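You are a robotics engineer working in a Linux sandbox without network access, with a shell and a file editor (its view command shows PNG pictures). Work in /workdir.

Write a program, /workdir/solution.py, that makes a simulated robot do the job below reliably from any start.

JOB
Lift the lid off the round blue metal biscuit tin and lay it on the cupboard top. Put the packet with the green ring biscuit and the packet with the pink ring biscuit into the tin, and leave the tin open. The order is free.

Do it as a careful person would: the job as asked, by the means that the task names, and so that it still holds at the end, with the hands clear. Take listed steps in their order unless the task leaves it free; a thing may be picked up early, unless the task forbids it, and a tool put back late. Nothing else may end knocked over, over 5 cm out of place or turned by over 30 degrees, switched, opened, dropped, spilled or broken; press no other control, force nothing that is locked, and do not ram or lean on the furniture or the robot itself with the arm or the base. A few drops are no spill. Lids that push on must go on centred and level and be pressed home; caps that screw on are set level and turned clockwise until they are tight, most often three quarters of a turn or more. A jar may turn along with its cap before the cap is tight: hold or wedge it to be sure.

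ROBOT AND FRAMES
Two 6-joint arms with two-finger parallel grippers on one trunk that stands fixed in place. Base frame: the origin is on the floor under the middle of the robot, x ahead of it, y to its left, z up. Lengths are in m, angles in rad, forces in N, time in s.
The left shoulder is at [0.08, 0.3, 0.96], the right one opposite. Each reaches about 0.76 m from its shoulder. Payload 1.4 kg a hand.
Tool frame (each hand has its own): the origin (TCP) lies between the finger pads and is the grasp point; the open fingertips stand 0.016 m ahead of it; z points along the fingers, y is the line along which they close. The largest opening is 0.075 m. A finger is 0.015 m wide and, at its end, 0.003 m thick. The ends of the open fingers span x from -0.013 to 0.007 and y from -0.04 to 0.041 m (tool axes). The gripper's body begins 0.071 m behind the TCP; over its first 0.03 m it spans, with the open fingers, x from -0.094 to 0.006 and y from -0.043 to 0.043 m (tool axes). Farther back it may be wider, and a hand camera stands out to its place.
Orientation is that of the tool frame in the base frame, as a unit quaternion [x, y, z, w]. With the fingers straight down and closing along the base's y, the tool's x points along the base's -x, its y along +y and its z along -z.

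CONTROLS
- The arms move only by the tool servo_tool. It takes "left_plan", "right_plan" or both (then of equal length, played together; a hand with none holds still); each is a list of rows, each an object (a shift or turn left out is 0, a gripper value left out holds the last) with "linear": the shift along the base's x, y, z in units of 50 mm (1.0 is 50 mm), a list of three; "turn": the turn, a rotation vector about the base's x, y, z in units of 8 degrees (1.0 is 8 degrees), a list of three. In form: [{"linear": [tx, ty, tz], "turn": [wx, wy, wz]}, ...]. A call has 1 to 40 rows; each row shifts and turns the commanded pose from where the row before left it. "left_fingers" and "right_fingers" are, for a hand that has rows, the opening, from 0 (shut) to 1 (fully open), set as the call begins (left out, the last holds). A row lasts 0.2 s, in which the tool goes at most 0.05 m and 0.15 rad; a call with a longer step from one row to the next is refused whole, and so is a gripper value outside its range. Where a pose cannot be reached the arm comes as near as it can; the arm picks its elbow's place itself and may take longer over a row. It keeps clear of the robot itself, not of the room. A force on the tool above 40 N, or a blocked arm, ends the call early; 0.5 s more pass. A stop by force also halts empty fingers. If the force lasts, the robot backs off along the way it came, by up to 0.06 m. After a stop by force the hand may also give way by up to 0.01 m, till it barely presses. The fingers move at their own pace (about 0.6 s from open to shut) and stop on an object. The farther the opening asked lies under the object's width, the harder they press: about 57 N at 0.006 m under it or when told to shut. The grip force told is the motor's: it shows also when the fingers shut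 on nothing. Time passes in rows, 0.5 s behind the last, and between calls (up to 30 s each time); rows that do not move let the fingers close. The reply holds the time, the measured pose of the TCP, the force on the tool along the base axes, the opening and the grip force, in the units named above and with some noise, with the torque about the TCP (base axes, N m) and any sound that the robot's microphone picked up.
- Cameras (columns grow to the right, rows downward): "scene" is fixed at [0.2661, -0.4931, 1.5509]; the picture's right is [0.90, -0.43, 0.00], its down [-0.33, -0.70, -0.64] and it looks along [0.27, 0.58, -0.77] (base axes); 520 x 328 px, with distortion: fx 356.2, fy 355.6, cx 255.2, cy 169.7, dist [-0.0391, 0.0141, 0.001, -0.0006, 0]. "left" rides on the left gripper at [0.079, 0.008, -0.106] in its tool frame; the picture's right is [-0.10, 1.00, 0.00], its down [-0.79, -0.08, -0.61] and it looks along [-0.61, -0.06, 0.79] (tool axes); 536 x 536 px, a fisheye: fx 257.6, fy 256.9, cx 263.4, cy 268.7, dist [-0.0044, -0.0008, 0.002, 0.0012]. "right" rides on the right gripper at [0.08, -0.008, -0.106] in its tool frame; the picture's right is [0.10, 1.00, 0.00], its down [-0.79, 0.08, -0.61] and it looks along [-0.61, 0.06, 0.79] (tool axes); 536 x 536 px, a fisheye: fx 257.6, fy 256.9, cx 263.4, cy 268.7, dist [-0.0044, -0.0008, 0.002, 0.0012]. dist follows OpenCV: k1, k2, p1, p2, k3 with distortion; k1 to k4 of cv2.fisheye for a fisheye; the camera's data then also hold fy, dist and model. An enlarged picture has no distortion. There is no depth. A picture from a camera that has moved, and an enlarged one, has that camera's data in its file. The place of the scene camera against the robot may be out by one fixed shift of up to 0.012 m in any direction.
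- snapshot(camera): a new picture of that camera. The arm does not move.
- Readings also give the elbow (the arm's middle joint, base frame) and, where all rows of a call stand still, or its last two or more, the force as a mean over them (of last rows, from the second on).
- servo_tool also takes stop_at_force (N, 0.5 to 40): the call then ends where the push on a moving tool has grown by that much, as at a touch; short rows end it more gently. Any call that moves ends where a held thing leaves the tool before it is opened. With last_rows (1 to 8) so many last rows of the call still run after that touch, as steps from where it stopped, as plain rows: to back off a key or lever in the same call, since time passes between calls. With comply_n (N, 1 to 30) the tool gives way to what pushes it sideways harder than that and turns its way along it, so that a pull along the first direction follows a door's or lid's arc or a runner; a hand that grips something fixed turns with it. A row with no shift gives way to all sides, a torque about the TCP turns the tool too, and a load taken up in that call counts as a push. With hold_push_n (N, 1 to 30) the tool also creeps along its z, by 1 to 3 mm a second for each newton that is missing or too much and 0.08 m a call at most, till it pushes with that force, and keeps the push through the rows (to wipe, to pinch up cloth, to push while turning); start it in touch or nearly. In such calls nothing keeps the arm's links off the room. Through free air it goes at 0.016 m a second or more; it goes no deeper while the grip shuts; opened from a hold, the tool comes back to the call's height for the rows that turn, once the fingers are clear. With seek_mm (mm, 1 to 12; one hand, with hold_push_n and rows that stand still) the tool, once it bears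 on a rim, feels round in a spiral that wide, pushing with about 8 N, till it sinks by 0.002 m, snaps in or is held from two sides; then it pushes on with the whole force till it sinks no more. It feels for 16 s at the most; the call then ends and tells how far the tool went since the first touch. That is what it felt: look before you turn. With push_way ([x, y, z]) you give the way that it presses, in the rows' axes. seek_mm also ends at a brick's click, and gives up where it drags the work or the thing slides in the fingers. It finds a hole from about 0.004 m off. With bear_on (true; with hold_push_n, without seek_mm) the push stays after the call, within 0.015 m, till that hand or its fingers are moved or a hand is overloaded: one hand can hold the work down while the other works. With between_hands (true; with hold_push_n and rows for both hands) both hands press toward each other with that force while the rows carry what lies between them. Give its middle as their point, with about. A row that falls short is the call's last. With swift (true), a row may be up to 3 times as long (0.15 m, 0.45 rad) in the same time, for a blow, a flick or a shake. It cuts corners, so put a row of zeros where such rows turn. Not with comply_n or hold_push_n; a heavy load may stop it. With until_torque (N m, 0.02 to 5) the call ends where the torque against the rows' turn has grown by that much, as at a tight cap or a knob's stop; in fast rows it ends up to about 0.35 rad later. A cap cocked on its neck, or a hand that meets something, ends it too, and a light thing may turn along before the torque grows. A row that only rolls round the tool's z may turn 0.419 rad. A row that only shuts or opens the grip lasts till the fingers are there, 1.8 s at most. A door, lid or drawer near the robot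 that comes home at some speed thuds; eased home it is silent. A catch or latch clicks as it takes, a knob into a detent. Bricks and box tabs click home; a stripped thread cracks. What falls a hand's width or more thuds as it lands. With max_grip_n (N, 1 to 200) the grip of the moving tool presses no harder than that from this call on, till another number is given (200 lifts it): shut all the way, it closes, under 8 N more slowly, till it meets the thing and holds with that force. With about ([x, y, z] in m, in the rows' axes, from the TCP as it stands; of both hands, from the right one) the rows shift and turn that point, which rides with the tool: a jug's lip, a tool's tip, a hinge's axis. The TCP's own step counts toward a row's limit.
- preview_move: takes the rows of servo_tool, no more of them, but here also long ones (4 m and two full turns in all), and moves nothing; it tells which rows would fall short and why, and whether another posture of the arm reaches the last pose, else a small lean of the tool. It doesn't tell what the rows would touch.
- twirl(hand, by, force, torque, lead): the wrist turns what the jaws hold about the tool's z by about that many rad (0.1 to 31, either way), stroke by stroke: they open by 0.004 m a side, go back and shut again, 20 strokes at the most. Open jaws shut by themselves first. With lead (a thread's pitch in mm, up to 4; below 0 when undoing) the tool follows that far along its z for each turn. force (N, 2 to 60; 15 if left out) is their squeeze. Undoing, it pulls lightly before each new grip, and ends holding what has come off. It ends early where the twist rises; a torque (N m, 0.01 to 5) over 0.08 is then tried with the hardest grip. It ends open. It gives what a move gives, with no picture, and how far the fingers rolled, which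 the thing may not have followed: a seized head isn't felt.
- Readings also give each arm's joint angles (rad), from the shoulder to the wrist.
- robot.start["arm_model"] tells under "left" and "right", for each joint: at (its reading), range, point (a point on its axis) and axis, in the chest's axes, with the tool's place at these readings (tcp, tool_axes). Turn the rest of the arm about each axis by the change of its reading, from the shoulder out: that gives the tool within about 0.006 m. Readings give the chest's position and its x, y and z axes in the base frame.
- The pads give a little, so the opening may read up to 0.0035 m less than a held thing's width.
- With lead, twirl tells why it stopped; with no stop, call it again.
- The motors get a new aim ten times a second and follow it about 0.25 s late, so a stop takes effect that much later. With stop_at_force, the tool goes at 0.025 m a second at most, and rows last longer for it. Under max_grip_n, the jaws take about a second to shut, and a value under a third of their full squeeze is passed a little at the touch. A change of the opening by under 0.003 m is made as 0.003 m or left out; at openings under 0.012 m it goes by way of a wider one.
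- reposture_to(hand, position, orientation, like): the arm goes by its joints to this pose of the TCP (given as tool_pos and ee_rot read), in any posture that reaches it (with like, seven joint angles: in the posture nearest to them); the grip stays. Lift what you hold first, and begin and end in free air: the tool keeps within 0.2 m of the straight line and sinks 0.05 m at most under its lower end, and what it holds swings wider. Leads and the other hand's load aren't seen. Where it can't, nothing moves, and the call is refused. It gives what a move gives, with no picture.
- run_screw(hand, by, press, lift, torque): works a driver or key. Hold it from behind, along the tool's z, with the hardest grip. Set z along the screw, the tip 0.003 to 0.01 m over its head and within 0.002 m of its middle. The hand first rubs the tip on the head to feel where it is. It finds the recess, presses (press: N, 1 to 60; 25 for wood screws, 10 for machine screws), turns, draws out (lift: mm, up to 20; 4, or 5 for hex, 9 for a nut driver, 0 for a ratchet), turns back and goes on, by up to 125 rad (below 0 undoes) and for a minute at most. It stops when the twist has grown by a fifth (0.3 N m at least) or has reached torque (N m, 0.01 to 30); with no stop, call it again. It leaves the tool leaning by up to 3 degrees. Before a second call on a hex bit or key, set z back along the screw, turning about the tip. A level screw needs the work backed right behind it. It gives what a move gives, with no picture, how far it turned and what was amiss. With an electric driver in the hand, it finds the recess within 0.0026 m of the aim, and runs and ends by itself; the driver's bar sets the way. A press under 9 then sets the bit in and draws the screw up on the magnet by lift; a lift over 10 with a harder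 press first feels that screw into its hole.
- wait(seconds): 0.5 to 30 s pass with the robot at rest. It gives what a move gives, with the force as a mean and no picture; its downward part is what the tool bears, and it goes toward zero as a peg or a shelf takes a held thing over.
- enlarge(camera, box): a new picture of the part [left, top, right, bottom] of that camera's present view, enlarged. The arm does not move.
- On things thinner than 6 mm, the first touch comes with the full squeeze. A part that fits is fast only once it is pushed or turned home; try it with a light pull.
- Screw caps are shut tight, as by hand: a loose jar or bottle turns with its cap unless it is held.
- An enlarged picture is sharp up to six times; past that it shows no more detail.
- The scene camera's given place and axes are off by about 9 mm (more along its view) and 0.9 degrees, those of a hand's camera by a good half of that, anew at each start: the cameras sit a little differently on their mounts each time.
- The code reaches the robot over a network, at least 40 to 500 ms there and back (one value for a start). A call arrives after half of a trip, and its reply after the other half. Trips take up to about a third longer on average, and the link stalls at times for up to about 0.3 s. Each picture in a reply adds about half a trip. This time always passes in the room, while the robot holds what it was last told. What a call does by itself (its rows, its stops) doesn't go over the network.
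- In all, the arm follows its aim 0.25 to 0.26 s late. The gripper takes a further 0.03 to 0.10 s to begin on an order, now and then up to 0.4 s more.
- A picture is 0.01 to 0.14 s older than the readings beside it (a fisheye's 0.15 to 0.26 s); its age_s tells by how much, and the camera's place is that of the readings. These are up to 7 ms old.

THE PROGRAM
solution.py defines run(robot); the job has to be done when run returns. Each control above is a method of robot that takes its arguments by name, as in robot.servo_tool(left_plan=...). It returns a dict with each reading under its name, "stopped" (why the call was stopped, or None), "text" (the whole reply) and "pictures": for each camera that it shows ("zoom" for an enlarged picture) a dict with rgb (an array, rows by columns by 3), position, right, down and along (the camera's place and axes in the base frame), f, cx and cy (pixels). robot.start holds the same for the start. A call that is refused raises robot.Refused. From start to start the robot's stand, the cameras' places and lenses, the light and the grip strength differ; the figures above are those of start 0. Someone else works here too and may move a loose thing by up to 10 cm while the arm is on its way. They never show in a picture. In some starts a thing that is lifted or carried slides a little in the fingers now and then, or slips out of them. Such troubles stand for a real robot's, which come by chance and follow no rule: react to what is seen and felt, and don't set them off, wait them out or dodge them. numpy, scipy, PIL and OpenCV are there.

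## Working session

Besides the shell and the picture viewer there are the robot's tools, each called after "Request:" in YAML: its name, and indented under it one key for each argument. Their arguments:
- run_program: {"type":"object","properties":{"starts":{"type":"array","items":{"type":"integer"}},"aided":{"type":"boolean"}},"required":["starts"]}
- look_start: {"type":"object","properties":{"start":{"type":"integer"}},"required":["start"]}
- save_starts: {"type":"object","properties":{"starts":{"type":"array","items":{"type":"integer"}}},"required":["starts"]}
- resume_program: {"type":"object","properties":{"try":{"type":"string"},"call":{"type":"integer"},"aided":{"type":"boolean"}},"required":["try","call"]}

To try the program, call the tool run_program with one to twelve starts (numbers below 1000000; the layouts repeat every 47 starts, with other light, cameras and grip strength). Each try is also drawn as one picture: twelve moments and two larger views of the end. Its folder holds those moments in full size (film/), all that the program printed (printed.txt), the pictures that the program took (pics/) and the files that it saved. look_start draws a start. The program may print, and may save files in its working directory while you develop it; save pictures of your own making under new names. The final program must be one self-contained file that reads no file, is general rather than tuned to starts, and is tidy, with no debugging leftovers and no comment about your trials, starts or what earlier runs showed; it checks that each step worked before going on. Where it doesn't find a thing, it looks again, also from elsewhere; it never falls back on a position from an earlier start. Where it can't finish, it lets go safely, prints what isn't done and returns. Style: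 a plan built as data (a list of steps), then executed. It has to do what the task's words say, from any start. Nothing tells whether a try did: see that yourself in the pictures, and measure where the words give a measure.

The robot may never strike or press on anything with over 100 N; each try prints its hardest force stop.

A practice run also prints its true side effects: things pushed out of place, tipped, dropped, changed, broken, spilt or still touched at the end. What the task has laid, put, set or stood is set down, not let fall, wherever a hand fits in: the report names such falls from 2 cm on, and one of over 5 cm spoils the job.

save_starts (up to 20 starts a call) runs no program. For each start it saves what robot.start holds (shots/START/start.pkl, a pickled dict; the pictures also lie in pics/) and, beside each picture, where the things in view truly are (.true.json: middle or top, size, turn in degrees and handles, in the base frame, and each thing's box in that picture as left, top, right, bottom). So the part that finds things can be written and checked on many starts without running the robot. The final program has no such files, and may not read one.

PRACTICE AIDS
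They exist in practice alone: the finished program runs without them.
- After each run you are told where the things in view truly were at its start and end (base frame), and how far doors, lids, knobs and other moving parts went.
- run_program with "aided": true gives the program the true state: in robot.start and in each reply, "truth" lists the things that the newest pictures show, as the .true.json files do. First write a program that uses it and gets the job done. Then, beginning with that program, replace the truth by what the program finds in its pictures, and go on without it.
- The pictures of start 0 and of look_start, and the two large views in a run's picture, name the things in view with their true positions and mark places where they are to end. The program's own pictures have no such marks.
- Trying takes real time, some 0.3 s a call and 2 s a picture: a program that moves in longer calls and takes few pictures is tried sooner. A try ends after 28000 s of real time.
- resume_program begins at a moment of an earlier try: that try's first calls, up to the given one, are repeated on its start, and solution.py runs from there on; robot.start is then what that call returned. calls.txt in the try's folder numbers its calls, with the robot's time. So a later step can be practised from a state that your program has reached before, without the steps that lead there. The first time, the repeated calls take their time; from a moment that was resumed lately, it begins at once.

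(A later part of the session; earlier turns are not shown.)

```bash
cd /workdir; python3 -c "
import json,os,pickle
for s in sorted(map(int,os.listdir('shots'))):
    if s<20: continue
    T={}
    for c in ['scene','left','right']:
        for t in json.load(open(f'shots/{s}/pics/000_{c}.true.json'))['things']:
            T[(t['name'],tuple(t['centre']))]=t
    d=pickle.load(open(f'shots/{s}/start.pkl','rb'))
    print(s,[(t['name'][:4],t['centre'],t['yaw']) for k,t in sorted(T.items())], d['pictures']['scene']['position'],d['pictures']['scene']['f'],d['pictures']['left']['f'])
"
```

```text
20 [('bisc', [0.68, 0.0, 0.842], 0.0), ('four', [0.6, -0.18, 0.807], 0.0), ('lid', [0.68, 0.0, 0.888], 0.0), ('samp', [0.535, 0.04, 0.809], 0.0), ('samp', [0.57, 0.13, 0.809], 0.0)] [0.5286 0.6216 1.4844] 434.7 257.6
21 [('bisc', [0.68, -0.05, 0.842], 0.0), ('four', [0.6, -0.23, 0.807], 0.0), ('lid', [0.68, -0.05, 0.888], 0.0), ('samp', [0.535, -0.01, 0.809], 0.0), ('samp', [0.57, 0.08, 0.809], 0.0)] [ 0.3551 -0.5001  1.58  ] 434.7 257.6
22 [('bisc', [0.68, 0.05, 0.842], 0.0), ('four', [0.6, -0.13, 0.807], 0.0), ('lid', [0.68, 0.05, 0.888], 0.0), ('samp', [0.535, 0.09, 0.809], 0.0), ('samp', [0.57, 0.18, 0.809], 0.0)] [ 0.2066 -0.4822  1.5231] 323.4 257.6
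23 [('bisc', [0.68, 0.0, 0.842], 0.0), ('four', [0.6, -0.18, 0.807], 0.0), ('lid', [0.68, 0.0, 0.888], 0.0), ('samp', [0.535, 0.04, 0.809], 0.0), ('samp', [0.57, 0.13, 0.809], 0.0)] [ 0.648  -0.5084  1.5888] 434.7 257.6
24 [('bisc', [0.68, 0.05, 0.842], 0.0), ('four', [0.6, -0.13, 0.807], 0.0), ('lid', [0.68, 0.05, 0.888], 0.0), ('samp', [0.535, 0.09, 0.809], 0.0), ('samp', [0.57, 0.18, 0.809], 0.0)] [0.1147 0.3205 1.5827] 434.7 257.6
25 [('bisc', [0.68, 0.0, 0.842], 0.0), ('four', [0.6, -0.18, 0.807], 0.0), ('lid', [0.68, 0.0, 0.888], 0.0), ('samp', [0.535, 0.04, 0.809], 0.0), ('samp', [0.57, 0.13, 0.809], 0.0)] [ 0.6293 -0.6275  1.4656] 434.7 257.6
26 [('bisc', [0.68, 0.05, 0.842], 0.0), ('four', [0.6, -0.13, 0.807], 0.0), ('lid', [0.68, 0.05, 0.888], 0.0), ('samp', [0.535, 0.09, 0.809], 0.0), ('samp', [0.57, 0.18, 0.809], 0.0)] [0.7406 0.4178 1.6378] 434.7 257.6
27 [('bisc', [0.68, 0.0, 0.842], 0.0), ('four', [0.6, -0.18, 0.807], 0.0), ('lid', [0.68, 0.0, 0.888], 0.0), ('samp', [0.535, 0.04, 0.809], 0.0), ('samp', [0.57, 0.13, 0.809], 0.0)] [0.7042 0.4585 1.621 ] 434.7 257.6
28 [('bisc', [0.68, 0.05, 0.842], 0.0), ('four', [0.6, -0.13, 0.807], 0.0), ('lid', [0.68, 0.05, 0.888], 0.0), ('samp', [0.535, 0.09, 0.809], 0.0), ('samp', [0.57, 0.18, 0.809], 0.0)] [0.6524 0.4646 1.6236] 434.7 257.6
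29 [('bisc', [0.68, 0.0, 0.842], 0.0), ('four', [0.6, -0.18, 0.807], 0.0), ('lid', [0.68, 0.0, 0.888], 0.0), ('samp', [0.535, 0.04, 0.809], 0.0), ('samp', [0.57, 0.13, 0.809], 0.0)] [ 0.5508 -0.6782  1.3986] 434.7 257.6
30 [('bisc', [0.68, 0.05, 0.842], 0.0), ('four', [0.6, -0.13, 0.807], 0.0), ('lid', [0.68, 0.05, 0.888], 0.0), ('samp', [0.535, 0.09, 0.809], 0.0), ('samp', [0.57, 0.18, 0.809], 0.0)] [ 0.7268 -0.6295  1.4207] 434.7 257.6
31 [('bisc', [0.68, 0.0, 0.842], 0.0), ('four', [0.6, -0.18, 0.807], 0.0), ('lid', [0.68, 0.0, 0.888], 0.0), ('samp', [0.535, 0.04, 0.809], 0.0), ('samp', [0.57, 0.13, 0.809], 0.0)] [0.5866 0.5678 1.5453] 434.7 257.6
32 [('bisc', [0.68, 0.0, 0.842], 0.0), ('four', [0.6, -0.18, 0.807], 0.0), ('lid', [0.68, 0.0, 0.888], 0.0), ('samp', [0.535, 0.04, 0.809], 0.0), ('samp', [0.57, 0.13, 0.809], 0.0)] [ 0.2417 -0.4138  1.6062] 338.5 257.6
33 [('bisc', [0.68, 0.0, 0.842], 0.0), ('four', [0.6, -0.18, 0.807], 0.0), ('lid', [0.68, 0.0, 0.888], 0.0), ('samp', [0.535, 0.04, 0.809], 0.0), ('samp', [0.57, 0.13, 0.809], 0.0)] [ 0.2998 -0.434   1.6156] 347.2 257.6
34 [('bisc', [0.68, 0.0, 0.842], 0.0), ('four', [0.6, -0.18, 0.807], 0.0), ('lid', [0.68, 0.0, 0.888], 0.0), ('samp', [0.535, 0.04, 0.809], 0.0), ('samp', [0.57, 0.13, 0.809], 0.0)] [ 0.5167 -0.5998  1.5068] 434.7 257.6
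35 [('bisc', [0.68, 0.0, 0.842], 0.0), ('four', [0.6, -0.18, 0.807], 0.0), ('lid', [0.68, 0.0, 0.888], 0.0), ('samp', [0.535, 0.04, 0.809], 0.0), ('samp', [0.57, 0.13, 0.809], 0.0)] [0.6304 0.5866 1.5162] 434.7 257.6
36 [('bisc', [0.68, 0.0, 0.842], 0.0), ('four', [0.6, -0.18, 0.807], 0.0), ('lid', [0.68, 0.0, 0.888], 0.0), ('samp', [0.535, 0.04, 0.809], 0.0), ('samp', [0.57, 0.13, 0.809], 0.0)] [ 0.5079 -0.5712  1.5422] 434.7 257.6
37 [('bisc', [0.68, 0.0, 0.842], 0.0), ('four', [0.6, -0.18, 0.807], 0.0), ('lid', [0.68, 0.0, 0.888], 0.0), ('samp', [0.535, 0.04, 0.809], 0.0), ('samp', [0.57, 0.13, 0.809], 0.0)] [0.5727 0.9138 1.6742] 434.7 257.6
38 [('bisc', [0.68, 0.0, 0.842], 0.0), ('four', [0.6, -0.18, 0.807], 0.0), ('lid', [0.68, 0.0, 0.888], 0.0), ('samp', [0.535, 0.04, 0.809], 0.0), ('samp', [0.57, 0.13, 0.809], 0.0)] [ 0.0505 -0.5779  1.8514] 434.7 257.6
39 [('bisc', [0.68, 0.0, 0.842], 0.0), ('four', [0.6, -0.18, 0.807], 0.0), ('lid', [0.68, 0.0, 0.888], 0.0), ('samp', [0.535, 0.04, 0.809], 0.0), ('samp', [0.57, 0.13, 0.809], 0.0)] [ 0.5085 -0.4697  1.6353] 434.7 257.6
40 [('bisc', [0.68, 0.0, 0.842], 0.0), ('four', [0.6, -0.18, 0.807], 0.0), ('lid', [0.68, 0.0, 0.888], 0.0), ('samp', [0.535, 0.04, 0.809], 0.0), ('samp', [0.57, 0.13, 0.809], 0.0)] [ 0.2182 -0.3942  1.6076] 335.7 257.6
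41 [('bisc', [0.68, 0.0, 0.842], 0.0), ('four', [0.6, -0.18, 0.807], 0.0), ('lid', [0.68, 0.0, 0.888], 0.0), ('samp', [0.535, 0.04, 0.809], 0.0), ('samp', [0.57, 0.13, 0.809], 0.0)] [ 0.5698 -0.4807  1.6273] 434.7 257.6
42 [('bisc', [0.68, 0.0, 0.842], 0.0), ('four', [0.6, -0.18, 0.807], 0.0), ('lid', [0.68, 0.0, 0.888], 0.0), ('samp', [0.535, 0.04, 0.809], 0.0), ('samp', [0.57, 0.13, 0.809], 0.0)] [0.6789 0.6714 1.3792] 434.7 257.6
43 [('bisc', [0.68, 0.0, 0.842], 0.0), ('four', [0.6, -0.18, 0.807], 0.0), ('lid', [0.68, 0.0, 0.888], 0.0), ('samp', [0.535, 0.04, 0.809], 0.0), ('samp', [0.57, 0.13, 0.809], 0.0)] [ 0.2402 -0.5203  1.5168] 336.6 257.6
44 [('bisc', [0.68, 0.0, 0.842], 0.0), ('four', [0.6, -0.18, 0.807], 0.0), ('lid', [0.68, 0.0, 0.888], 0.0), ('samp', [0.535, 0.04, 0.809], 0.0), ('samp', [0.57, 0.13, 0.809], 0.0)] [ 0.1779 -0.6525  1.8626] 434.7 257.6
45 [('bisc', [0.68, 0.0, 0.842], 0.0), ('four', [0.6, -0.18, 0.807], 0.0), ('lid', [0.68, 0.0, 0.888], 0.0), ('samp', [0.535, 0.04, 0.809], 0.0), ('samp', [0.57, 0.13, 0.809], 0.0)] [ 0.5748 -0.54    1.5746] 434.7 257.6
46 [('bisc', [0.68, 0.0, 0.842], 0.0), ('four', [0.6, -0.18, 0.807], 0.0), ('lid', [0.68, 0.0, 0.888], 0.0), ('samp', [0.535, 0.04, 0.809], 0.0), ('samp', [0.57, 0.13, 0.809], 0.0)] [0.1836 0.3741 1.6017] 434.7 257.6
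1047 [('bisc', [0.68, 0.05, 0.842], 0.0), ('four', [0.6, -0.13, 0.807], 0.0), ('lid', [0.68, 0.05, 0.888], 0.0), ('samp', [0.535, 0.09, 0.809], 0.0), ('samp', [0.57, 0.18, 0.809], 0.0)] [ 0.2484 -0.4897  1.5483] 323.6 257.6
2048 [('bisc', [0.68, 0.0, 0.842], 0.0), ('four', [0.6, -0.18, 0.807], 0.0), ('lid', [0.68, 0.0, 0.888], 0.0), ('samp', [0.535, 0.04, 0.809], 0.0), ('samp', [0.57, 0.13, 0.809], 0.0)] [ 0.6318 -0.4482  1.6433] 434.7 257.6
3049 [('bisc', [0.68, 0.0, 0.842], 0.0), ('four', [0.6, -0.18, 0.807], 0.0), ('lid', [0.68, 0.0, 0.888], 0.0), ('samp', [0.535, 0.04, 0.809], 0.0), ('samp', [0.57, 0.13, 0.809], 0.0)] [0.6057 0.5297 1.5795] 434.7 257.6
40050 [('bisc', [0.68, -0.05, 0.842], 0.0), ('four', [0.6, -0.23, 0.807], 0.0), ('lid', [0.68, -0.05, 0.888], 0.0), ('samp', [0.535, -0.01, 0.809], 0.0), ('samp', [0.57, 0.08, 0.809], 0.0)] [ 0.6441 -0.5095  1.5881] 434.7 257.6
50051 [('bisc', [0.68, 0.0, 0.842], 0.0), ('four', [0.6, -0.18, 0.807], 0.0), ('lid', [0.68, 0.0, 0.888], 0.0), ('samp', [0.535, 0.04, 0.809], 0.0), ('samp', [0.57, 0.13, 0.809], 0.0)] [0.2212 0.4035 1.5989] 341.1 257.6
60052 [('bisc', [0.68, 0.0, 0.842], 0.0), ('four', [0.6, -0.18, 0.807], 0.0), ('lid', [0.68, 0.0, 0.888], 0.0), ('samp', [0.535, 0.04, 0.809], 0.0), ('samp', [0.57, 0.13, 0.809], 0.0)] [ 0.0025 -0.602   1.8063] 434.7 257.6
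123456 [('bisc', [0.68, 0.0, 0.842], 0.0), ('four', [0.6, -0.18, 0.807], 0.0), ('lid', [0.68, 0.0, 0.888], 0.0), ('samp', [0.535, 0.04, 0.809], 0.0), ('samp', [0.57, 0.13, 0.809], 0.0)] [0.4747 0.5116 1.5962] 434.7 257.6
234567 [('bisc', [0.68, 0.0, 0.842], 0.0), ('four', [0.6, -0.18, 0.807], 0.0), ('lid', [0.68, 0.0, 0.888], 0.0), ('samp', [0.535, 0.04, 0.809], 0.0), ('samp', [0.57, 0.13, 0.809], 0.0)] [ 0.4271 -0.5516  1.5536] 434.7 257.6
345678 [('bisc', [0.68, 0.0, 0.842], 0.0), ('four', [0.6, -0.18, 0.807], 0.0), ('lid', [0.68, 0.0, 0.888], 0.0), ('samp', [0.535, 0.04, 0.809], 0.0), ('samp', [0.57, 0.13, 0.809], 0.0)] [0.6313 0.6753 1.3865] 434.7 257.6
456789 [('bisc', [0.68, 0.0, 0.842], 0.0), ('four', [0.6, -0.18, 0.807], 0.0), ('lid', [0.68, 0.0, 0.888], 0.0), ('samp', [0.535, 0.04, 0.809], 0.0), ('samp', [0.57, 0.13, 0.809], 0.0)] [0.2193 0.3575 1.6327] 434.7 257.6
700053 [('bisc', [0.68, 0.0, 0.842], 0.0), ('four', [0.6, -0.18, 0.807], 0.0), ('lid', [0.68, 0.0, 0.888], 0.0), ('samp', [0.535, 0.04, 0.809], 0.0), ('samp', [0.57, 0.13, 0.809], 0.0)] [0.7639 0.5923 1.4617] 434.7 257.6
800054 [('bisc', [0.68, 0.0, 0.842], 0.0), ('four', [0.6, -0.18, 0.807], 0.0), ('lid', [0.68, 0.0, 0.888], 0.0), ('samp', [0.535, 0.04, 0.809], 0.0), ('samp', [0.57, 0.13, 0.809], 0.0)] [0.1529 0.3499 1.5978] 434.7 257.6
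900055 [('bisc', [0.68, 0.0, 0.842], 0.0), ('four', [0.6, -0.18, 0.807], 0.0), ('lid', [0.68, 0.0, 0.888], 0.0), ('samp', [0.535, 0.04, 0.809], 0.0), ('samp', [0.57, 0.13, 0.809], 0.0)] [0.5097 0.6037 1.5008] 434.7 257.6
```

```bash
cd /workdir; cat > solution.py <<'EOF'
import numpy as np
def run(robot):
    for box in ([100,160,220,280],[130,195,170,225],[210,225,250,295],[170,30,290,150],[195,90,265,155]):
        r=robot.enlarge(camera="scene",box=box)
        print({k:(v if k!='rgb' else v.shape) for k,v in r['pictures']['zoom'].items()})
    r=robot.servo_tool(right_plan=[{"linear":[0,0,0.5]}]*2,right_fingers=0.0)
    print(r['text']); print(r.keys(), r['pictures'].keys())
    r=robot.preview_move(left_plan=[{"linear":[5.6,-7,0.5],"turn":[0,-7,0]}])
    print(r)
    r=robot.servo_tool(right_plan=[{"turn":[0,0,1]}]*11,right_fingers=1.0)
    print(r['text'])
    r=robot.enlarge(camera="scene",box=[170,20,300,150])
    r=robot.snapshot(camera="right")
    print(r['text'], r.get('truth'))
EOF
```

```text
(no output)
```

Request:
run_program:
  starts: [6]
  aided: true

```text
start 6: the program ran to its end; ended at 11 s after 10 calls; force stops 0; side effects: none; picture: runs/004_start6/film.png
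truly, at the start (base frame, m): biscuit tin middle [0.68, -0.05, 0.842], turned 0.0 degrees; sample packet middle [0.57, 0.08, 0.809], turned 0.0 degrees; sample packet middle [0.535, -0.01, 0.809], turned 0.0 degrees; four-ring packet middle [0.6, -0.23, 0.807], turned 0.0 degrees; lid middle [0.68, -0.05, 0.888], turned 0.0 degrees
truly, at the end (base frame, m): biscuit tin middle [0.68, -0.05, 0.842], turned 0.0 degrees; sample packet middle [0.57, 0.08, 0.809], turned 0.0 degrees; sample packet middle [0.535, -0.01, 0.809], turned 0.0 degrees; four-ring packet middle [0.6, -0.23, 0.807], turned 0.0 degrees; lid middle [0.68, -0.05, 0.888], turned 0.0 degrees
d fall short': 'row 1 (row 1: the arm is stretched; short by 0.068 m and 0.14 rad; no clear posture reaches the last pose from here; it does with the tool turned by [-0.209, -0.367, -0.314] rad about the base axes)', 'truth': [{'name': 'biscuit tin', 'centre': [0.68, -0.05, 0.842], 'size': [0.196, 0.196, 0.085], 'yaw': 0.0, 'tilt': 0, 'foot_top_z': [0.8, 0.885]}, {'name': 'sample packet', 'centre': [0.57, 0.08, 0.809], 'size': [0.058, 0.06, 0.017], 'yaw': 0.0, 'tilt': 0, 'foot_top_z': [0.8, 0.817]}, {'name': 'sample packet', 'centre': [0.535, -0.01, 0.809], 'size': [0.058, 0.061, 0.017], 'yaw': 0.0, 'tilt': 0, 'foot_top_z': [0.8, 0.817]}, {'name': 'four-ring packet', 'centre': [0.6, -0.23, 0.807], 'size': [0.067, 0.072, 0.014], 'yaw': 0.0, 'tilt': 0, 'foot_top_z': [0.8, 0.813]}, {'name': 'lid', 'centre': [0.68, -0.05, 0.888], 'size': [0.202, 0.202, 0.034], 'yaw': 0.0, 'tilt': 0, 'foot_top_z': [0.871, 0.905], 'handles': [[0.68, -0.05, 0.9]]}], 'pictures': {}}
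time_s: 8.8
left_tool_pos: [0.3978, 0.2978, 0.8856]
left_ee_rot: [0.004, 1.0, -0.004, 0.002]
left_ft_force: [-0.3, -0.8, 0.2]
left_ft_torque: [-0.02, -0.02, -0.01]
left_grip_width: 0.0749
left_grasp_force: 0.0
left_joint angles: [0.003, 0.464, 0.0, 1.627, 1.045, 1.564, -0.005]
left_elbow: [0.198, 0.299, 1.196]
right_tool_pos: [0.3984, -0.301, 0.9323]
right_ee_rot: [-0.695, 0.719, -0.002, 0.001]
right_ft_force: [7.5, 0.7, 1.3]
right_ft_torque: [-0.08, 0.03, -0.03]
right_grip_width: 0.0749
right_grasp_force: 0.0
right_joint angles: [0.126, 0.281, 0.0, 1.695, 1.162, 1.573, -1.41]
right_elbow: [0.152, -0.288, 1.2139]
right joints allow a turn about the tool's z of: [3.665, -0.524]
chest position: [-0.0002, -0.0001, 0.96]
chest axes: [[1.0, 0.0, 0.0], [0.0, 1.0, 0.0], [0.0, 0.0, 1.0]]
taken [{'name': 'biscuit tin', 'centre': [0.68, -0.05, 0.842], 'size': [0.196, 0.196, 0.085], 'yaw': 0.0, 'tilt': 0, 'foot_top_z': [0.8, 0.885]}, {'name': 'sample packet', 'centre': [0.57, 0.08, 0.809], 'size': [0.058, 0.06, 0.017], 'yaw': 0.0, 'tilt': 0, 'foot_top_z': [0.8, 0.817]}, {'name': 'sample packet', 'centre': [0.535, -0.01, 0.809], 'size': [0.058, 0.061, 0.017], 'yaw': 0.0, 'tilt': 0, 'foot_top_z': [0.8, 0.817]}, {'name': 'four-ring packet', 'centre': [0.6, -0.23, 0.807], 'size': [0.067, 0.072, 0.014], 'yaw': 0.0, 'tilt': 0, 'foot_top_z': [0.8, 0.813]}, {'name': 'lid', 'centre': [0.68, -0.05, 0.888], 'size': [0.202, 0.202, 0.034], 'yaw': 0.0, 'tilt': 0, 'foot_top_z': [0.871, 0.905], 'handles': [[0.68, -0.05, 0.9]]}]
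```

```bash
cd /workdir; ls runs runs/004_start6 runs/004_start6/*/; cat runs/004_start6/calls.txt; cut -c1-600 runs/004_start6/printed.txt | head -40
```

```text
runs:
004_start6

runs/004_start6:
calls.txt
film
film.png
pics
printed.txt
solution.py

runs/004_start6/film/:
00_0s.png
01_0s.png
02_0s.png
03_5s.png
04_5s.png
05_5s.png
06_5s.png
07_5s.png
08_5s.png
09_11s.png
10_11s.png
11_11s.png

runs/004_start6/pics/:
000_left.json
000_left.png
000_right.json
000_right.png
000_scene.json
000_scene.png
001_zoom.json
001_zoom.png
002_zoom.json
002_zoom.png
003_zoom.json
003_zoom.png
004_zoom.json
004_zoom.png
005_zoom.json
005_zoom.png
010_zoom.json
010_zoom.png
011_right.json
011_right.png
1 0.2 s enlarge
2 0.9 s enlarge
3 1.7 s enlarge
4 2.5 s enlarge
5 3.3 s enlarge
6 4.9 s servo_tool
7 5.4 s preview_move
8 8.8 s servo_tool
9 9.4 s enlarge
10 10.1 s snapshot
{'position': array([0.761 , 0.6226, 1.4141]), 'right': array([-0.9357,  0.3528,  0.    ]), 'down': array([ 0.1892,  0.5018, -0.844 ]), 'along': array([-0.2978, -0.7898, -0.5363]), 'f': 1177.3, 'cx': 519.0, 'cy': 26.5, 'age_s': 0.033, 'rgb': (327, 520, 3)}
{'position': array([0.761 , 0.6226, 1.4141]), 'right': array([-0.9357,  0.3528,  0.    ]), 'down': array([ 0.1892,  0.5018, -0.844 ]), 'along': array([-0.2978, -0.7898, -0.5363]), 'f': 4712.6, 'cx': 1403.0, 'cy': -274.8, 'age_s': 0.025, 'rgb': (327, 520, 3)}
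{'position': array([0.761 , 0.6226, 1.4141]), 'right': array([-0.9357,  0.3528,  0.    ]), 'down': array([ 0.1892,  0.5018, -0.844 ]), 'along': array([-0.2978, -0.7898, -0.5363]), 'f': 2019.7, 'cx': 377.2, 'cy': -257.4, 'age_s': 0.028, 'rgb': (327, 520, 3)}
{'position': array([0.761 , 0.6226, 1.4141]), 'right': array([-0.9357,  0.3528,  0.    ]), 'down': array([ 0.1892,  0.5018, -0.844 ]), 'along': array([-0.2978, -0.7898, -0.5363]), 'f': 1175.6, 'cx': 328.4, 'cy': 380.6, 'age_s': 0.046, 'rgb': (327, 520, 3)}
{'position': array([0.761 , 0.6226, 1.4141]), 'right': array([-0.9357,  0.3528,  0.    ]), 'down': array([ 0.1892,  0.5018, -0.844 ]), 'along': array([-0.2978, -0.7898, -0.5363]), 'f': 2180.7, 'cx': 386.6, 'cy': 401.4, 'age_s': 0.039, 'rgb': (327, 520, 3)}
time_s: 4.9
left_tool_pos: [0.3978, 0.2978, 0.8856]
left_ee_rot: [0.004, 1.0, -0.004, 0.002]
left_ft_force: [0.2, 0.0, 0.1]
left_ft_torque: [0.03, 0.01, -0.01]
left_grip_width: 0.0749
left_grasp_force: 0.1
left_joint angles: [0.003, 0.464, 0.0, 1.627, 1.045, 1.564, -0.005]
left_elbow: [0.198, 0.299, 1.196]
right_tool_pos: [0.3954, -0.2997, 0.9296]
right_ee_rot: [-0.004, 1.0, -0.004, -0.007]
right_ft_force: [0.0, 0.2, -3.2]
right_ft_torque: [-0.01, -0.06, -0.01]
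right_grip_width: 0.0
right_grasp_force: 34.0
right_joint angles: [0.005, 0.44, 0.0, 1.489, 1.227, 1.578, -0.003]
right_elbow: [0.192, -0.2989, 1.1992]
right joints allow a turn about the tool's z of: [2.094, -2.094]
chest position: [-0.0002, -0.0001, 0.96]
chest axes: [[1.0, 0.0, 0.0], [0.0, 1.0, 0.0], [0.0, 0.0, 1.0]]
dict_keys(['stopped', 'text', 'time_s', 'left_tool_pos', 'left_ee_rot', 'left_ft_force', 'left_ft_torque', 'left_grip_width', 'left_grasp_force', 'left_joint angles', 'left_elbow', 'right_tool_pos', 'right_ee_rot', 'right_ft_force', 'right_ft_torque', 'right_grip_width', 'right_grasp_force', 'right_joint angles', 'right_elbow', "right joints allow a turn about the tool's z of", 'chest position', 'chest axes', 'truth', 'pictures']) dict_keys([])
{'stopped': None, 'text': 'left hand would fall short: row 1 (row 1: the arm is stretched; short by 0.068 m and 0.14 rad; no clear posture reaches the last pose from here; it does with the tool turned by [-0.209, -0.367, -0.314] rad about the base axes)', 'left hand would fall short': 'row 1 (row 1: the arm is stretched; short by 0.068 m and 0.14 rad; no clear posture reaches the last pose from here; it does with the tool turned by [-0.209, -0.367, -0.314] rad about the base axes)', 'truth': [{'name': 'biscuit tin', 'centre': [0.68, -0.05, 0.842], 'size': [0.196, 0.196, 0.085], 'yaw': 0.0, 'ti
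time_s: 8.8
left_tool_pos: [0.3978, 0.2978, 0.8856]
left_ee_rot: [0.004, 1.0, -0.004, 0.002]
left_ft_force: [-0.3, -0.8, 0.2]
left_ft_torque: [-0.02, -0.02, -0.01]
left_grip_width: 0.0749
left_grasp_force: 0.0
left_joint angles: [0.003, 0.464, 0.0, 1.627, 1.045, 1.564, -0.005]
left_elbow: [0.198, 0.299, 1.196]
right_tool_pos: [0.3984, -0.301, 0.9323]
right_ee_rot: [-0.695, 0.719, -0.002, 0.001]
right_ft_force: [7.5, 0.7, 1.3]
right_ft_torque: [-0.08, 0.03, -0.03]
```

View /workdir/runs/004_start6/film.png

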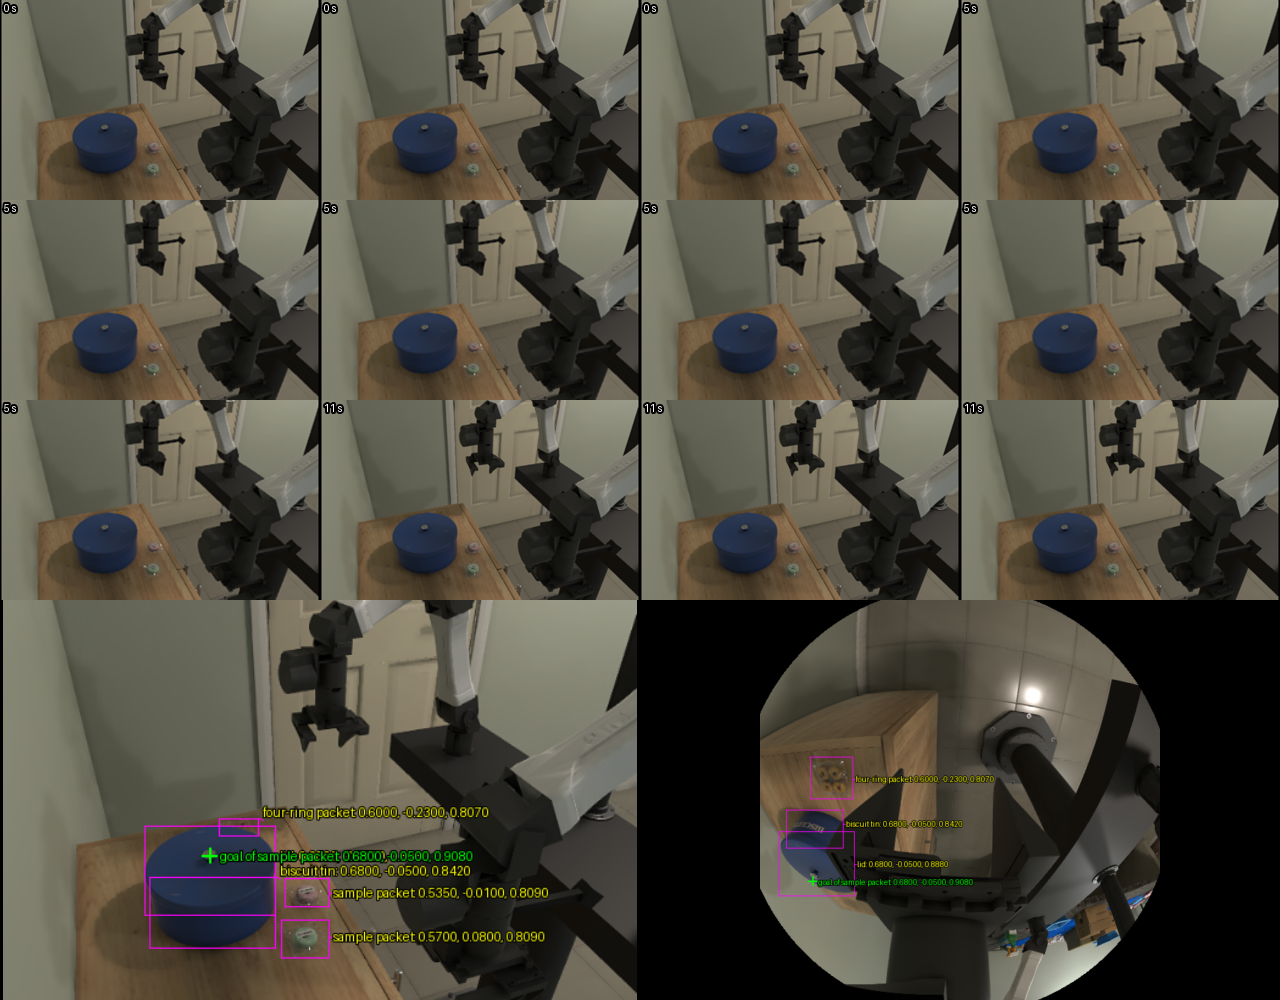

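```bash
cd /workdir; cat > mont.py <<'EOF'
import sys,numpy as np
from PIL import Image, ImageDraw
def mont(files,out,cols=3,scale=1.0):
    ims=[Image.open(f).convert('RGB') if isinstance(f,str) else Image.fromarray(f) for f in files]
    ims=[i.resize((int(i.width*scale),int(i.height*scale)),Image.LANCZOS) for i in ims]
    w=max(i.width for i in ims);h=max(i.height for i in ims)
    rows=(len(ims)+cols-1)//cols
    G=Image.new('RGB',(w*min(cols,len(ims)),h*rows))
    for k,i in enumerate(ims):
        if isinstance(files[k],str): ImageDraw.Draw(i).text((2,2),files[k].split('/')[-1],fill=(255,255,0))
        G.paste(i,(k%cols*w,k//cols*h))
    G.save(out)
if __name__=='__main__':
    mont(sys.argv[4:],sys.argv[1],int(sys.argv[2]),float(sys.argv[3]))
EOF
python3 mont.py pics/m.png 3 1 runs/004_start6/pics/*zoom.png
```

```text
(no output)
```

View /workdir/pics/m.png

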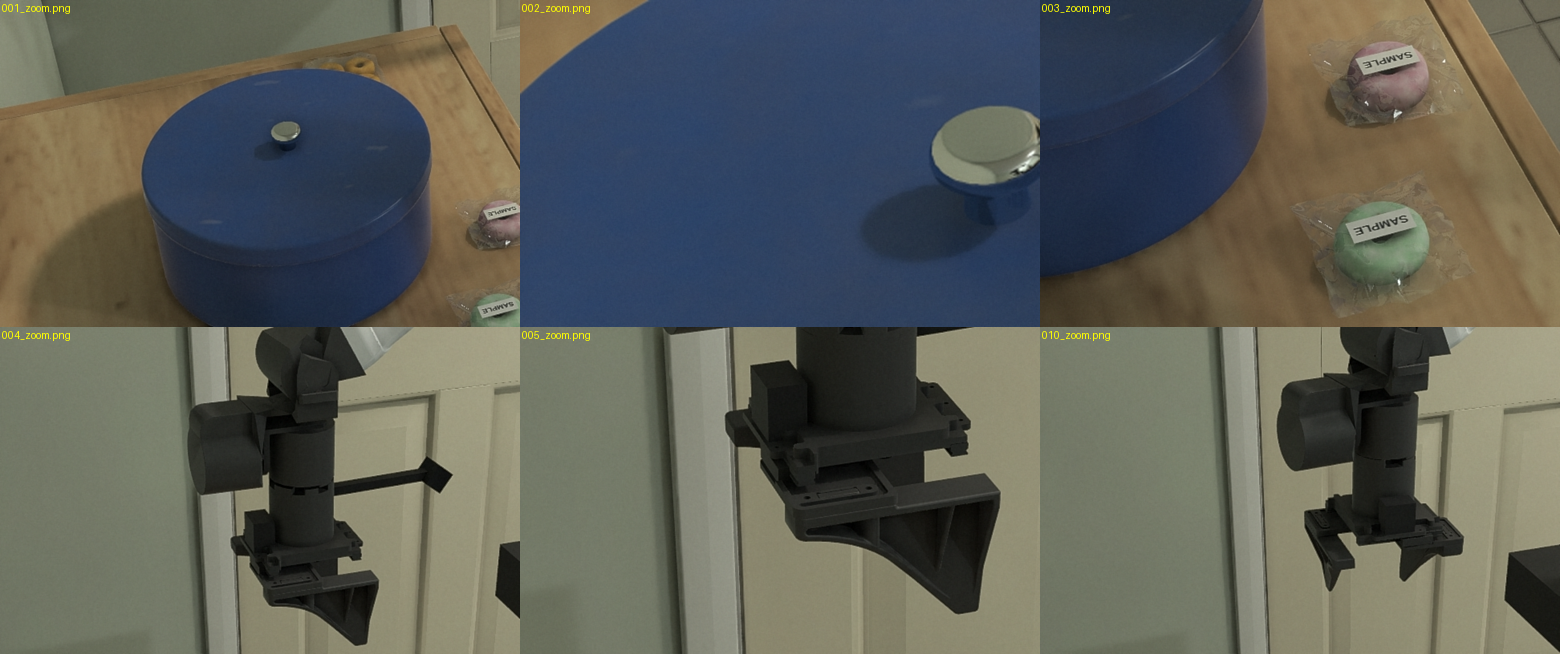

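```bash
cd /workdir; cat > lib.py <<'EOF'
import numpy as np, json, pickle, cv2
from scipy.spatial.transform import Rotation as Rot
from PIL import Image
def load(path):
    c=json.load(open(path[:-4]+'.json')); c={k:(np.array(v) if isinstance(v,list) else v) for k,v in c.items()}
    c['rgb']=np.array(Image.open(path).convert('RGB')); return c
def axes(c): return np.array([c['right'],c['down'],c['along']]).T
def K(c): return np.array([[c['f'],0,c['cx']],[0,c.get('fy',c['f']),c['cy']],[0,0,1.]])
def rays(c,px):
    px=np.asarray(px,float).reshape(-1,1,2)
    m=c.get('model')
    if m=='fisheye':
        xy=(px[:,0]-[c['cx'],c['cy']])/[c['f'],c['fy']]; td=np.linalg.norm(xy,axis=1)+1e-12; t=td.copy(); k=c['dist']
        for _ in range(8): t=td/(1+k[0]*t**2+k[1]*t**4+k[2]*t**6+k[3]*t**8)
        v=np.c_[xy/td[:,None]*np.sin(t)[:,None],np.cos(t)]
    else:
        xy=cv2.undistortPoints(px,K(c),np.asarray(c.get('dist',np.zeros(5)),float))[:,0]; v=np.c_[xy,np.ones(len(xy))]
    v/=np.linalg.norm(v,axis=1)[:,None]
    return v@axes(c).T
def proj(c,P):
    v=(np.asarray(P,float).reshape(-1,3)-c['position'])@axes(c)
    if c.get('model')=='fisheye':
        r=np.hypot(v[:,0],v[:,1])+1e-12; t=np.arctan2(r,v[:,2]); k=c['dist']; td=t*(1+k[0]*t**2+k[1]*t**4+k[2]*t**6+k[3]*t**8)
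        return v[:,:2]*(td/r)[:,None]*[c['f'],c['fy']]+[c['cx'],c['cy']]
    return cv2.projectPoints(v,np.zeros(3),np.zeros(3),K(c),np.asarray(c.get('dist',np.zeros(5)),float))[0][:,0]
def hit(c,px,val,ax=2):
    v=rays(c,px); return c['position']+v*((val-c['position'][ax])/v[:,ax])[:,None]
def fk(m,q,chest=np.array([0,0,.96])):
    R=np.eye(3);t=np.zeros(3)
    for i in range(7):
        a=np.array(m['axis'][i])
        if not a.any(): continue
        Ri=Rot.from_rotvec(a/np.linalg.norm(a)*(q[i]-m['at'][i])).as_matrix(); p=np.array(m['point'][i])
        t=t+R@(p-Ri@p); R=R@Ri
    return R@np.array(m['tcp'])+t+chest, R@np.array(m['tool_axes']).T
EOF
python3 -c "
from lib import *
np.set_printoptions(precision=3,suppress=True)
c=load('runs/004_start6/pics/004_zoom.png')
tcp=np.array([0.397,-0.30,0.885])
def tl(P): d=P-tcp; return np.c_[-d[:,0],d[:,1],-d[:,2]]
def f(n,px,y,c=c,off=(0,327)): print(n,tl(hit(c,np.array(px)-off,tcp[1]+y,1)))
f('cam',[[452,475],[430,457],[440,493],[418,472],[335,482],[335,495]],-0.008)
f('cyl',[[270,500],[334,500],[189,405],[192,492],[262,487]],0)
c=load('runs/004_start6/pics/005_zoom.png')
f('finger',[[955,612],[977,611],[999,492],[990,478],[870,545],[800,541],[787,520]],0.045,c,(520,327))
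f('back',[[725,415],[735,445],[752,365]],0.0,c,(520,327))
c=load('runs/004_start6/pics/010_zoom.png')
P=hit(c,np.array([[1330,590],[1404,580],[1305,515],[1310,530],[1462,535],[1460,555],[1335,575],[1415,575],[1320,545],[1430,555]])-(1040,327),-0.301,1); print(P-[0.3984,-0.301,0.9323])
d=pickle.load(open('shots/10/start.pkl','rb'));c=d['pictures']['scene']
print(hit(c,[[285,57],[425,197],[340,245],[205,100]],0.8))
d=pickle.load(open('shots/2/start.pkl','rb'));c=d['pictures']['scene']
print(hit(c,np.array([[1253,83],[1346,146],[1055,242]])-[1040,0],0.8))
c=load('runs/004_start6/pics/001_zoom.png')
print(hit(c,[[271,132],[301,132]],0.901), hit(c,[[143,170],[430,145]],0.886))
c=load('runs/004_start6/pics/003_zoom.png')
print(hit(c,np.array([[1334,245],[1429,238]])-[1040,0],0.808))
"
```

```text
cam [[ 0.11  -0.008 -0.126]
 [ 0.086 -0.008 -0.146]
 [ 0.098 -0.008 -0.11 ]
 [ 0.075 -0.008 -0.133]
 [-0.007 -0.008 -0.135]
 [-0.007 -0.008 -0.123]]
cyl [[-0.071  0.    -0.13 ]
 [-0.011 -0.    -0.122]
 [-0.138 -0.    -0.223]
 [-0.14  -0.    -0.148]
 [-0.078 -0.    -0.143]]
finger [[-0.007  0.045  0.004]
 [ 0.004  0.045  0.006]
 [ 0.015  0.045 -0.058]
 [ 0.01   0.045 -0.067]
 [-0.052  0.045 -0.042]
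 [-0.087  0.045 -0.05 ]
 [-0.093  0.045 -0.063]]
back [[-0.108 -0.    -0.1  ]
 [-0.104 -0.    -0.083]
 [-0.094  0.    -0.123]]
[[ 0.036  0.    -0.006]
 [-0.044  0.    -0.008]
 [ 0.061  0.     0.078]
 [ 0.056  0.     0.062]
 [-0.108 -0.     0.032]
 [-0.107  0.     0.01 ]
 [ 0.031  0.     0.01 ]
 [-0.057  0.    -0.005]
 [ 0.046  0.     0.045]
 [-0.073  0.     0.015]]
[[ 0.903  0.563  0.8  ]
 [ 0.903 -0.222  0.8  ]
 [ 0.59  -0.221  0.8  ]
 [ 0.5    0.475  0.8  ]]
[[ 0.903 -0.23   0.8  ]
 [ 0.489 -0.232  0.8  ]
 [ 0.899  0.57   0.8  ]]
[[ 0.691 -0.064  0.901]
 [ 0.671 -0.057  0.901]] [[ 0.781 -0.073  0.886]
 [ 0.584 -0.029  0.886]]
[[0.589 0.071 0.808]
 [0.552 0.081 0.808]]
```

```bash
cd /workdir; cat > kin.py <<'EOF'
import numpy as np
from scipy.spatial.transform import Rotation as Rot
L1,L2,L3,L4,OFF=0.264,0.2522,0.0739,0.1667,0.0440
def Ry(a): c,s=np.cos(a),np.sin(a); return np.array([[c,0,s],[0,1,0],[-s,0,c]])
def Rz(a): c,s=np.cos(a),np.sin(a); return np.array([[c,-s,0],[s,c,0],[0,0,1]])
def Rx(a): c,s=np.cos(a),np.sin(a); return np.array([[1,0,0],[0,c,-s],[0,s,c]])
DOWN=np.diag([-1.,1,-1])
def wrist(side,p,R):
    """azimuth, pitch (lean from down), yaw, roll, stretch, link4 frame, j5"""
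    j5=p-R@[OFF,0,L4]
    b=np.array([0.06,0.3*side,0.96]); d=j5-b
    az=np.arctan2(d[1],d[0])
    M=Rz(-az)@R@DOWN
    a,bb,c=Rot.from_matrix(M).as_euler('YXZ')
    R4=Rz(az)@Ry(a)
    j4=j5+R4@[0,0,L3]
    s=b+Rz(az)@[0.02,0,0]
    return az,-a,bb,c,np.linalg.norm(j4-s),R4,j5
def box(x,y,z,n=4):
    return np.array(np.meshgrid(np.linspace(*x,n),np.linspace(*y,n),np.linspace(*z,n))).reshape(3,-1).T
def hand(w):
    P=[]
    for s in(1,-1):
        for z,x0,x1,t in[(0.016,-0.010,0.002,0.003),(0.0,-0.019,0.006,0.007),(-0.016,-0.034,0.007,0.012),(-0.032,-0.058,0.008,0.018),(-0.04,-0.092,0.009,0.021),(-0.056,-0.096,0.009,0.022)]:
            P.append(box((x0,x1),(s*w/2,s*(w/2+t)),(z,z),3))
    P.append(box((-0.094,0.006),(-0.043,0.043),(-0.071,-0.085),5))
    P.append(box((-0.108,-0.075),(-0.02,0.02),(-0.071,-0.11),3))
    a=np.linspace(0,2*np.pi,24,endpoint=False)
    for z in np.arange(-0.085,-0.24,-0.008): P.append(np.c_[-OFF+0.029*np.cos(a),0.029*np.sin(a),0*a+z])
    for x in np.arange(-0.014,0.08,0.006): P.append(box((x,x),(-0.012,0.012),(-0.124,-0.112),2))
    c=box((-.0125,.0125),(-.02,.02),(-.0125,.0125),4)@Ry(-0.657).T+[0.087,0,-0.117]
    P.append(c)
    return np.unique(np.vstack(P).round(5),axis=0)
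def tin_clear(P,c):
    r=np.hypot(P[:,0]-c[0],P[:,1]-c[1])
    return np.hypot(r-0.097,np.maximum(P[:,2]-0.885,0))
EOF
cat > opt1.py <<'EOF'
from kin import *
from scipy.optimize import differential_evolution
np.set_printoptions(precision=3,suppress=True)
H=hand(0.05)
def clear(P,c):
    r=np.hypot(P[:,0]-c[0],P[:,1]-c[1]); h=P[:,2]-0.885
    ins=0.096-r
    return np.where(h>0,np.where(ins>0,np.hypot(ins,h),h),np.where(ins>0,ins,np.maximum(ins,h)))
for ty in (0.05,0.0,-0.05):
  for z in (0.815,0.825,0.835,0.85):
    c=np.array([0.68,ty])
    def cost(v,pr=False):
        p=np.array([c[0]+v[0],c[1]+v[1],z])
        az=np.arctan2(p[1]-0.3,p[0]-0.06)
        R=Rz(az)@Ry(-v[2])@Rx(v[3])@Rz(v[4])@DOWN
        w=wrist(1,p,R)
        P=H@R.T+p
        cl=min(clear(P,c).min(),0.096-0.035-np.hypot(v[0],v[1]))
        fl=P[:,2].min()-0.802
        if pr: print(ty,z,'clear %.3f floor %.3f'%(cl,fl),'off',v[:2],'pitch,yaw,roll',np.degrees(w[1:4]),'stretch %.3f'%w[4],'tool z',R[:,2],'y',R[:,1])
        return -cl+5*max(0,-fl)+5*max(0,w[4]-0.511)+max(0,abs(w[3])-2.0)
    r=differential_evolution(cost,[(-.07,.07),(-.07,.07),(0,1.4),(-1,1),(0,2.1)],seed=1,maxiter=150,tol=1e-4,polish=False)
    cost(r.x,True)
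EOF
time python3 opt1.py
```

```text
0.05 0.815 clear -0.022 floor -0.002 off [-0.07   0.028] pitch,yaw,roll [27.116  0.143  0.279] stretch 0.511 tool z [ 0.423 -0.169 -0.89 ] y [0.37  0.929 0.   ]
0.05 0.825 clear -0.002 floor 0.000 off [0.059 0.023] pitch,yaw,roll [56.542 21.19  46.826] stretch 0.511 tool z [ 0.856  0.06  -0.514] y [-0.341  0.813 -0.472]
0.05 0.835 clear 0.012 floor 0.002 off [ 0.005 -0.049] pitch,yaw,roll [42.198  0.316 91.82 ] stretch 0.511 tool z [ 0.625 -0.247 -0.741] y [-0.698  0.248 -0.671]
0.05 0.85 clear 0.014 floor 0.017 off [ 0.004 -0.046] pitch,yaw,roll [43.845  0.556 82.6  ] stretch 0.511 tool z [ 0.646 -0.25  -0.721] y [-0.616  0.387 -0.686]
0.0 0.815 clear -0.029 floor -0.002 off [-0.07   0.045] pitch,yaw,roll [30.024  0.002  0.003] stretch 0.511 tool z [ 0.454 -0.21  -0.866] y [0.42  0.907 0.   ]
0.0 0.825 clear -0.022 floor 0.008 off [-0.07   0.036] pitch,yaw,roll [31.367  0.     0.   ] stretch 0.511 tool z [ 0.469 -0.225 -0.854] y [ 0.433  0.902 -0.   ]
0.0 0.835 clear 0.006 floor 0.001 off [-0.003 -0.048] pitch,yaw,roll [47.155 -0.352 92.511] stretch 0.511 tool z [ 0.657 -0.325 -0.68 ] y [-0.631  0.256 -0.732]
0.0 0.85 clear 0.012 floor 0.016 off [ 0.008 -0.049] pitch,yaw,roll [50.911  1.53  90.821] stretch 0.511 tool z [ 0.71  -0.315 -0.63 ] y [-0.573  0.262 -0.776]
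-0.05 0.815 clear -0.038 floor -0.001 off [-0.07   0.056] pitch,yaw,roll [34.144  0.001  0.001] stretch 0.511 tool z [ 0.495 -0.264 -0.828] y [0.471 0.882 0.   ]
-0.05 0.825 clear -0.032 floor 0.002 off [-0.07   0.031] pitch,yaw,roll [36.181  1.13  28.41 ] stretch 0.511 tool z [ 0.528 -0.264 -0.807] y [ 0.073  0.961 -0.267]
-0.05 0.835 clear -0.003 floor 0.001 off [-0.014 -0.044] pitch,yaw,roll [52.286 -0.325 91.71 ] stretch 0.511 tool z [ 0.686 -0.394 -0.612] y [-0.547  0.275 -0.791]
-0.05 0.85 clear 0.005 floor 0.016 off [-0.006 -0.05 ] pitch,yaw,roll [56.688 -0.642 90.881] stretch 0.511 tool z [ 0.722 -0.421 -0.549] y [-0.486  0.257 -0.835]
real	0m15.449s
user	0m15.595s
sys	0m0.028s
```

```bash
cd /workdir; cat > opt2.py <<'EOF'
from kin import *
np.set_printoptions(precision=3,suppress=True)
H=hand(0.045)
for ty in (0.05,0.0,-0.05):
  p=np.array([0.68,ty,0.904]); az=np.arctan2(p[1]-0.3,p[0]-0.06)
  for rollt in (0,10,20,30):
    best=None
    for th in range(30,85):
      for da in range(-60,61,5):
        R=Rz(az+np.radians(da))@Ry(-np.radians(th))@Rz(np.radians(rollt))@DOWN
        w=wrist(1,p,R); w2=wrist(1,p+[0,0,0.03],R)
        if max(w[4],w2[4])<0.511:
            P=H@R.T+p
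            cam=(R@[0.087,0,-0.117])
            if best is None or cam[2]>best[0]: best=(cam[2],th,da,np.degrees(w[1:4]),R[:,1],cam)
    print(ty,rollt,best)
EOF
python3 opt2.py
```

```text
0.05 0 (np.float64(0.0034754570493172143), 52, 0, array([52.,  0.,  0.]), array([0.374, 0.927, 0.   ]), array([-0.135,  0.055,  0.003]))
0.05 10 (np.float64(0.004516990947128371), 52, 0, array([51.997, -0.612,  9.522]), array([ 0.269,  0.953, -0.137]), array([-0.14 ,  0.04 ,  0.005]))
0.05 20 (np.float64(0.007609946160118421), 52, -5, array([51.764, -5.87 , 15.392]), array([ 0.238,  0.933, -0.27 ]), array([-0.141,  0.038,  0.008]))
0.05 30 (np.float64(0.015077037131721939), 51, 0, array([50.979, -1.739, 28.591]), array([ 0.032,  0.921, -0.389]), array([-0.145,  0.011,  0.015]))
0.0 0 (np.float64(-0.01177963045032408), 58, -10, array([ 57.423, -10.198,  -6.454]), array([0.585, 0.811, 0.   ]), array([-0.118,  0.085, -0.012]))
0.0 10 (np.float64(-0.00813308004885689), 57, 0, array([56.998, -0.641,  9.584]), array([ 0.344,  0.928, -0.146]), array([-0.137,  0.049, -0.008]))
0.0 20 (np.float64(-0.004841284228513666), 57, 0, array([56.991, -1.265, 19.178]), array([ 0.242,  0.927, -0.287]), array([-0.141,  0.035, -0.005]))
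0.0 30 (np.float64(0.002962388634450154), 56, 0, array([55.98 , -1.826, 28.768]), array([ 0.126,  0.901, -0.415]), array([-0.144,  0.021,  0.003]))
-0.05 0 (np.float64(-0.026905657853705457), 64, -5, array([63.871, -5.499, -2.691]), array([0.566, 0.825, 0.   ]), array([-0.118,  0.081, -0.027]))
-0.05 10 (np.float64(-0.025717698854305016), 64, -5, array([63.837, -6.172,  6.977]), array([ 0.494,  0.855, -0.156]), array([-0.126,  0.068, -0.026]))
-0.05 20 (np.float64(-0.01972579778958921), 63, 0, array([62.992, -1.319, 19.328]), array([ 0.327,  0.895, -0.305]), array([-0.138,  0.044, -0.02 ]))
-0.05 30 (np.float64(-0.011596816123525843), 62, 5, array([61.943,  3.488, 31.857]), array([ 0.145,  0.886, -0.441]), array([-0.144,  0.018, -0.012]))
```

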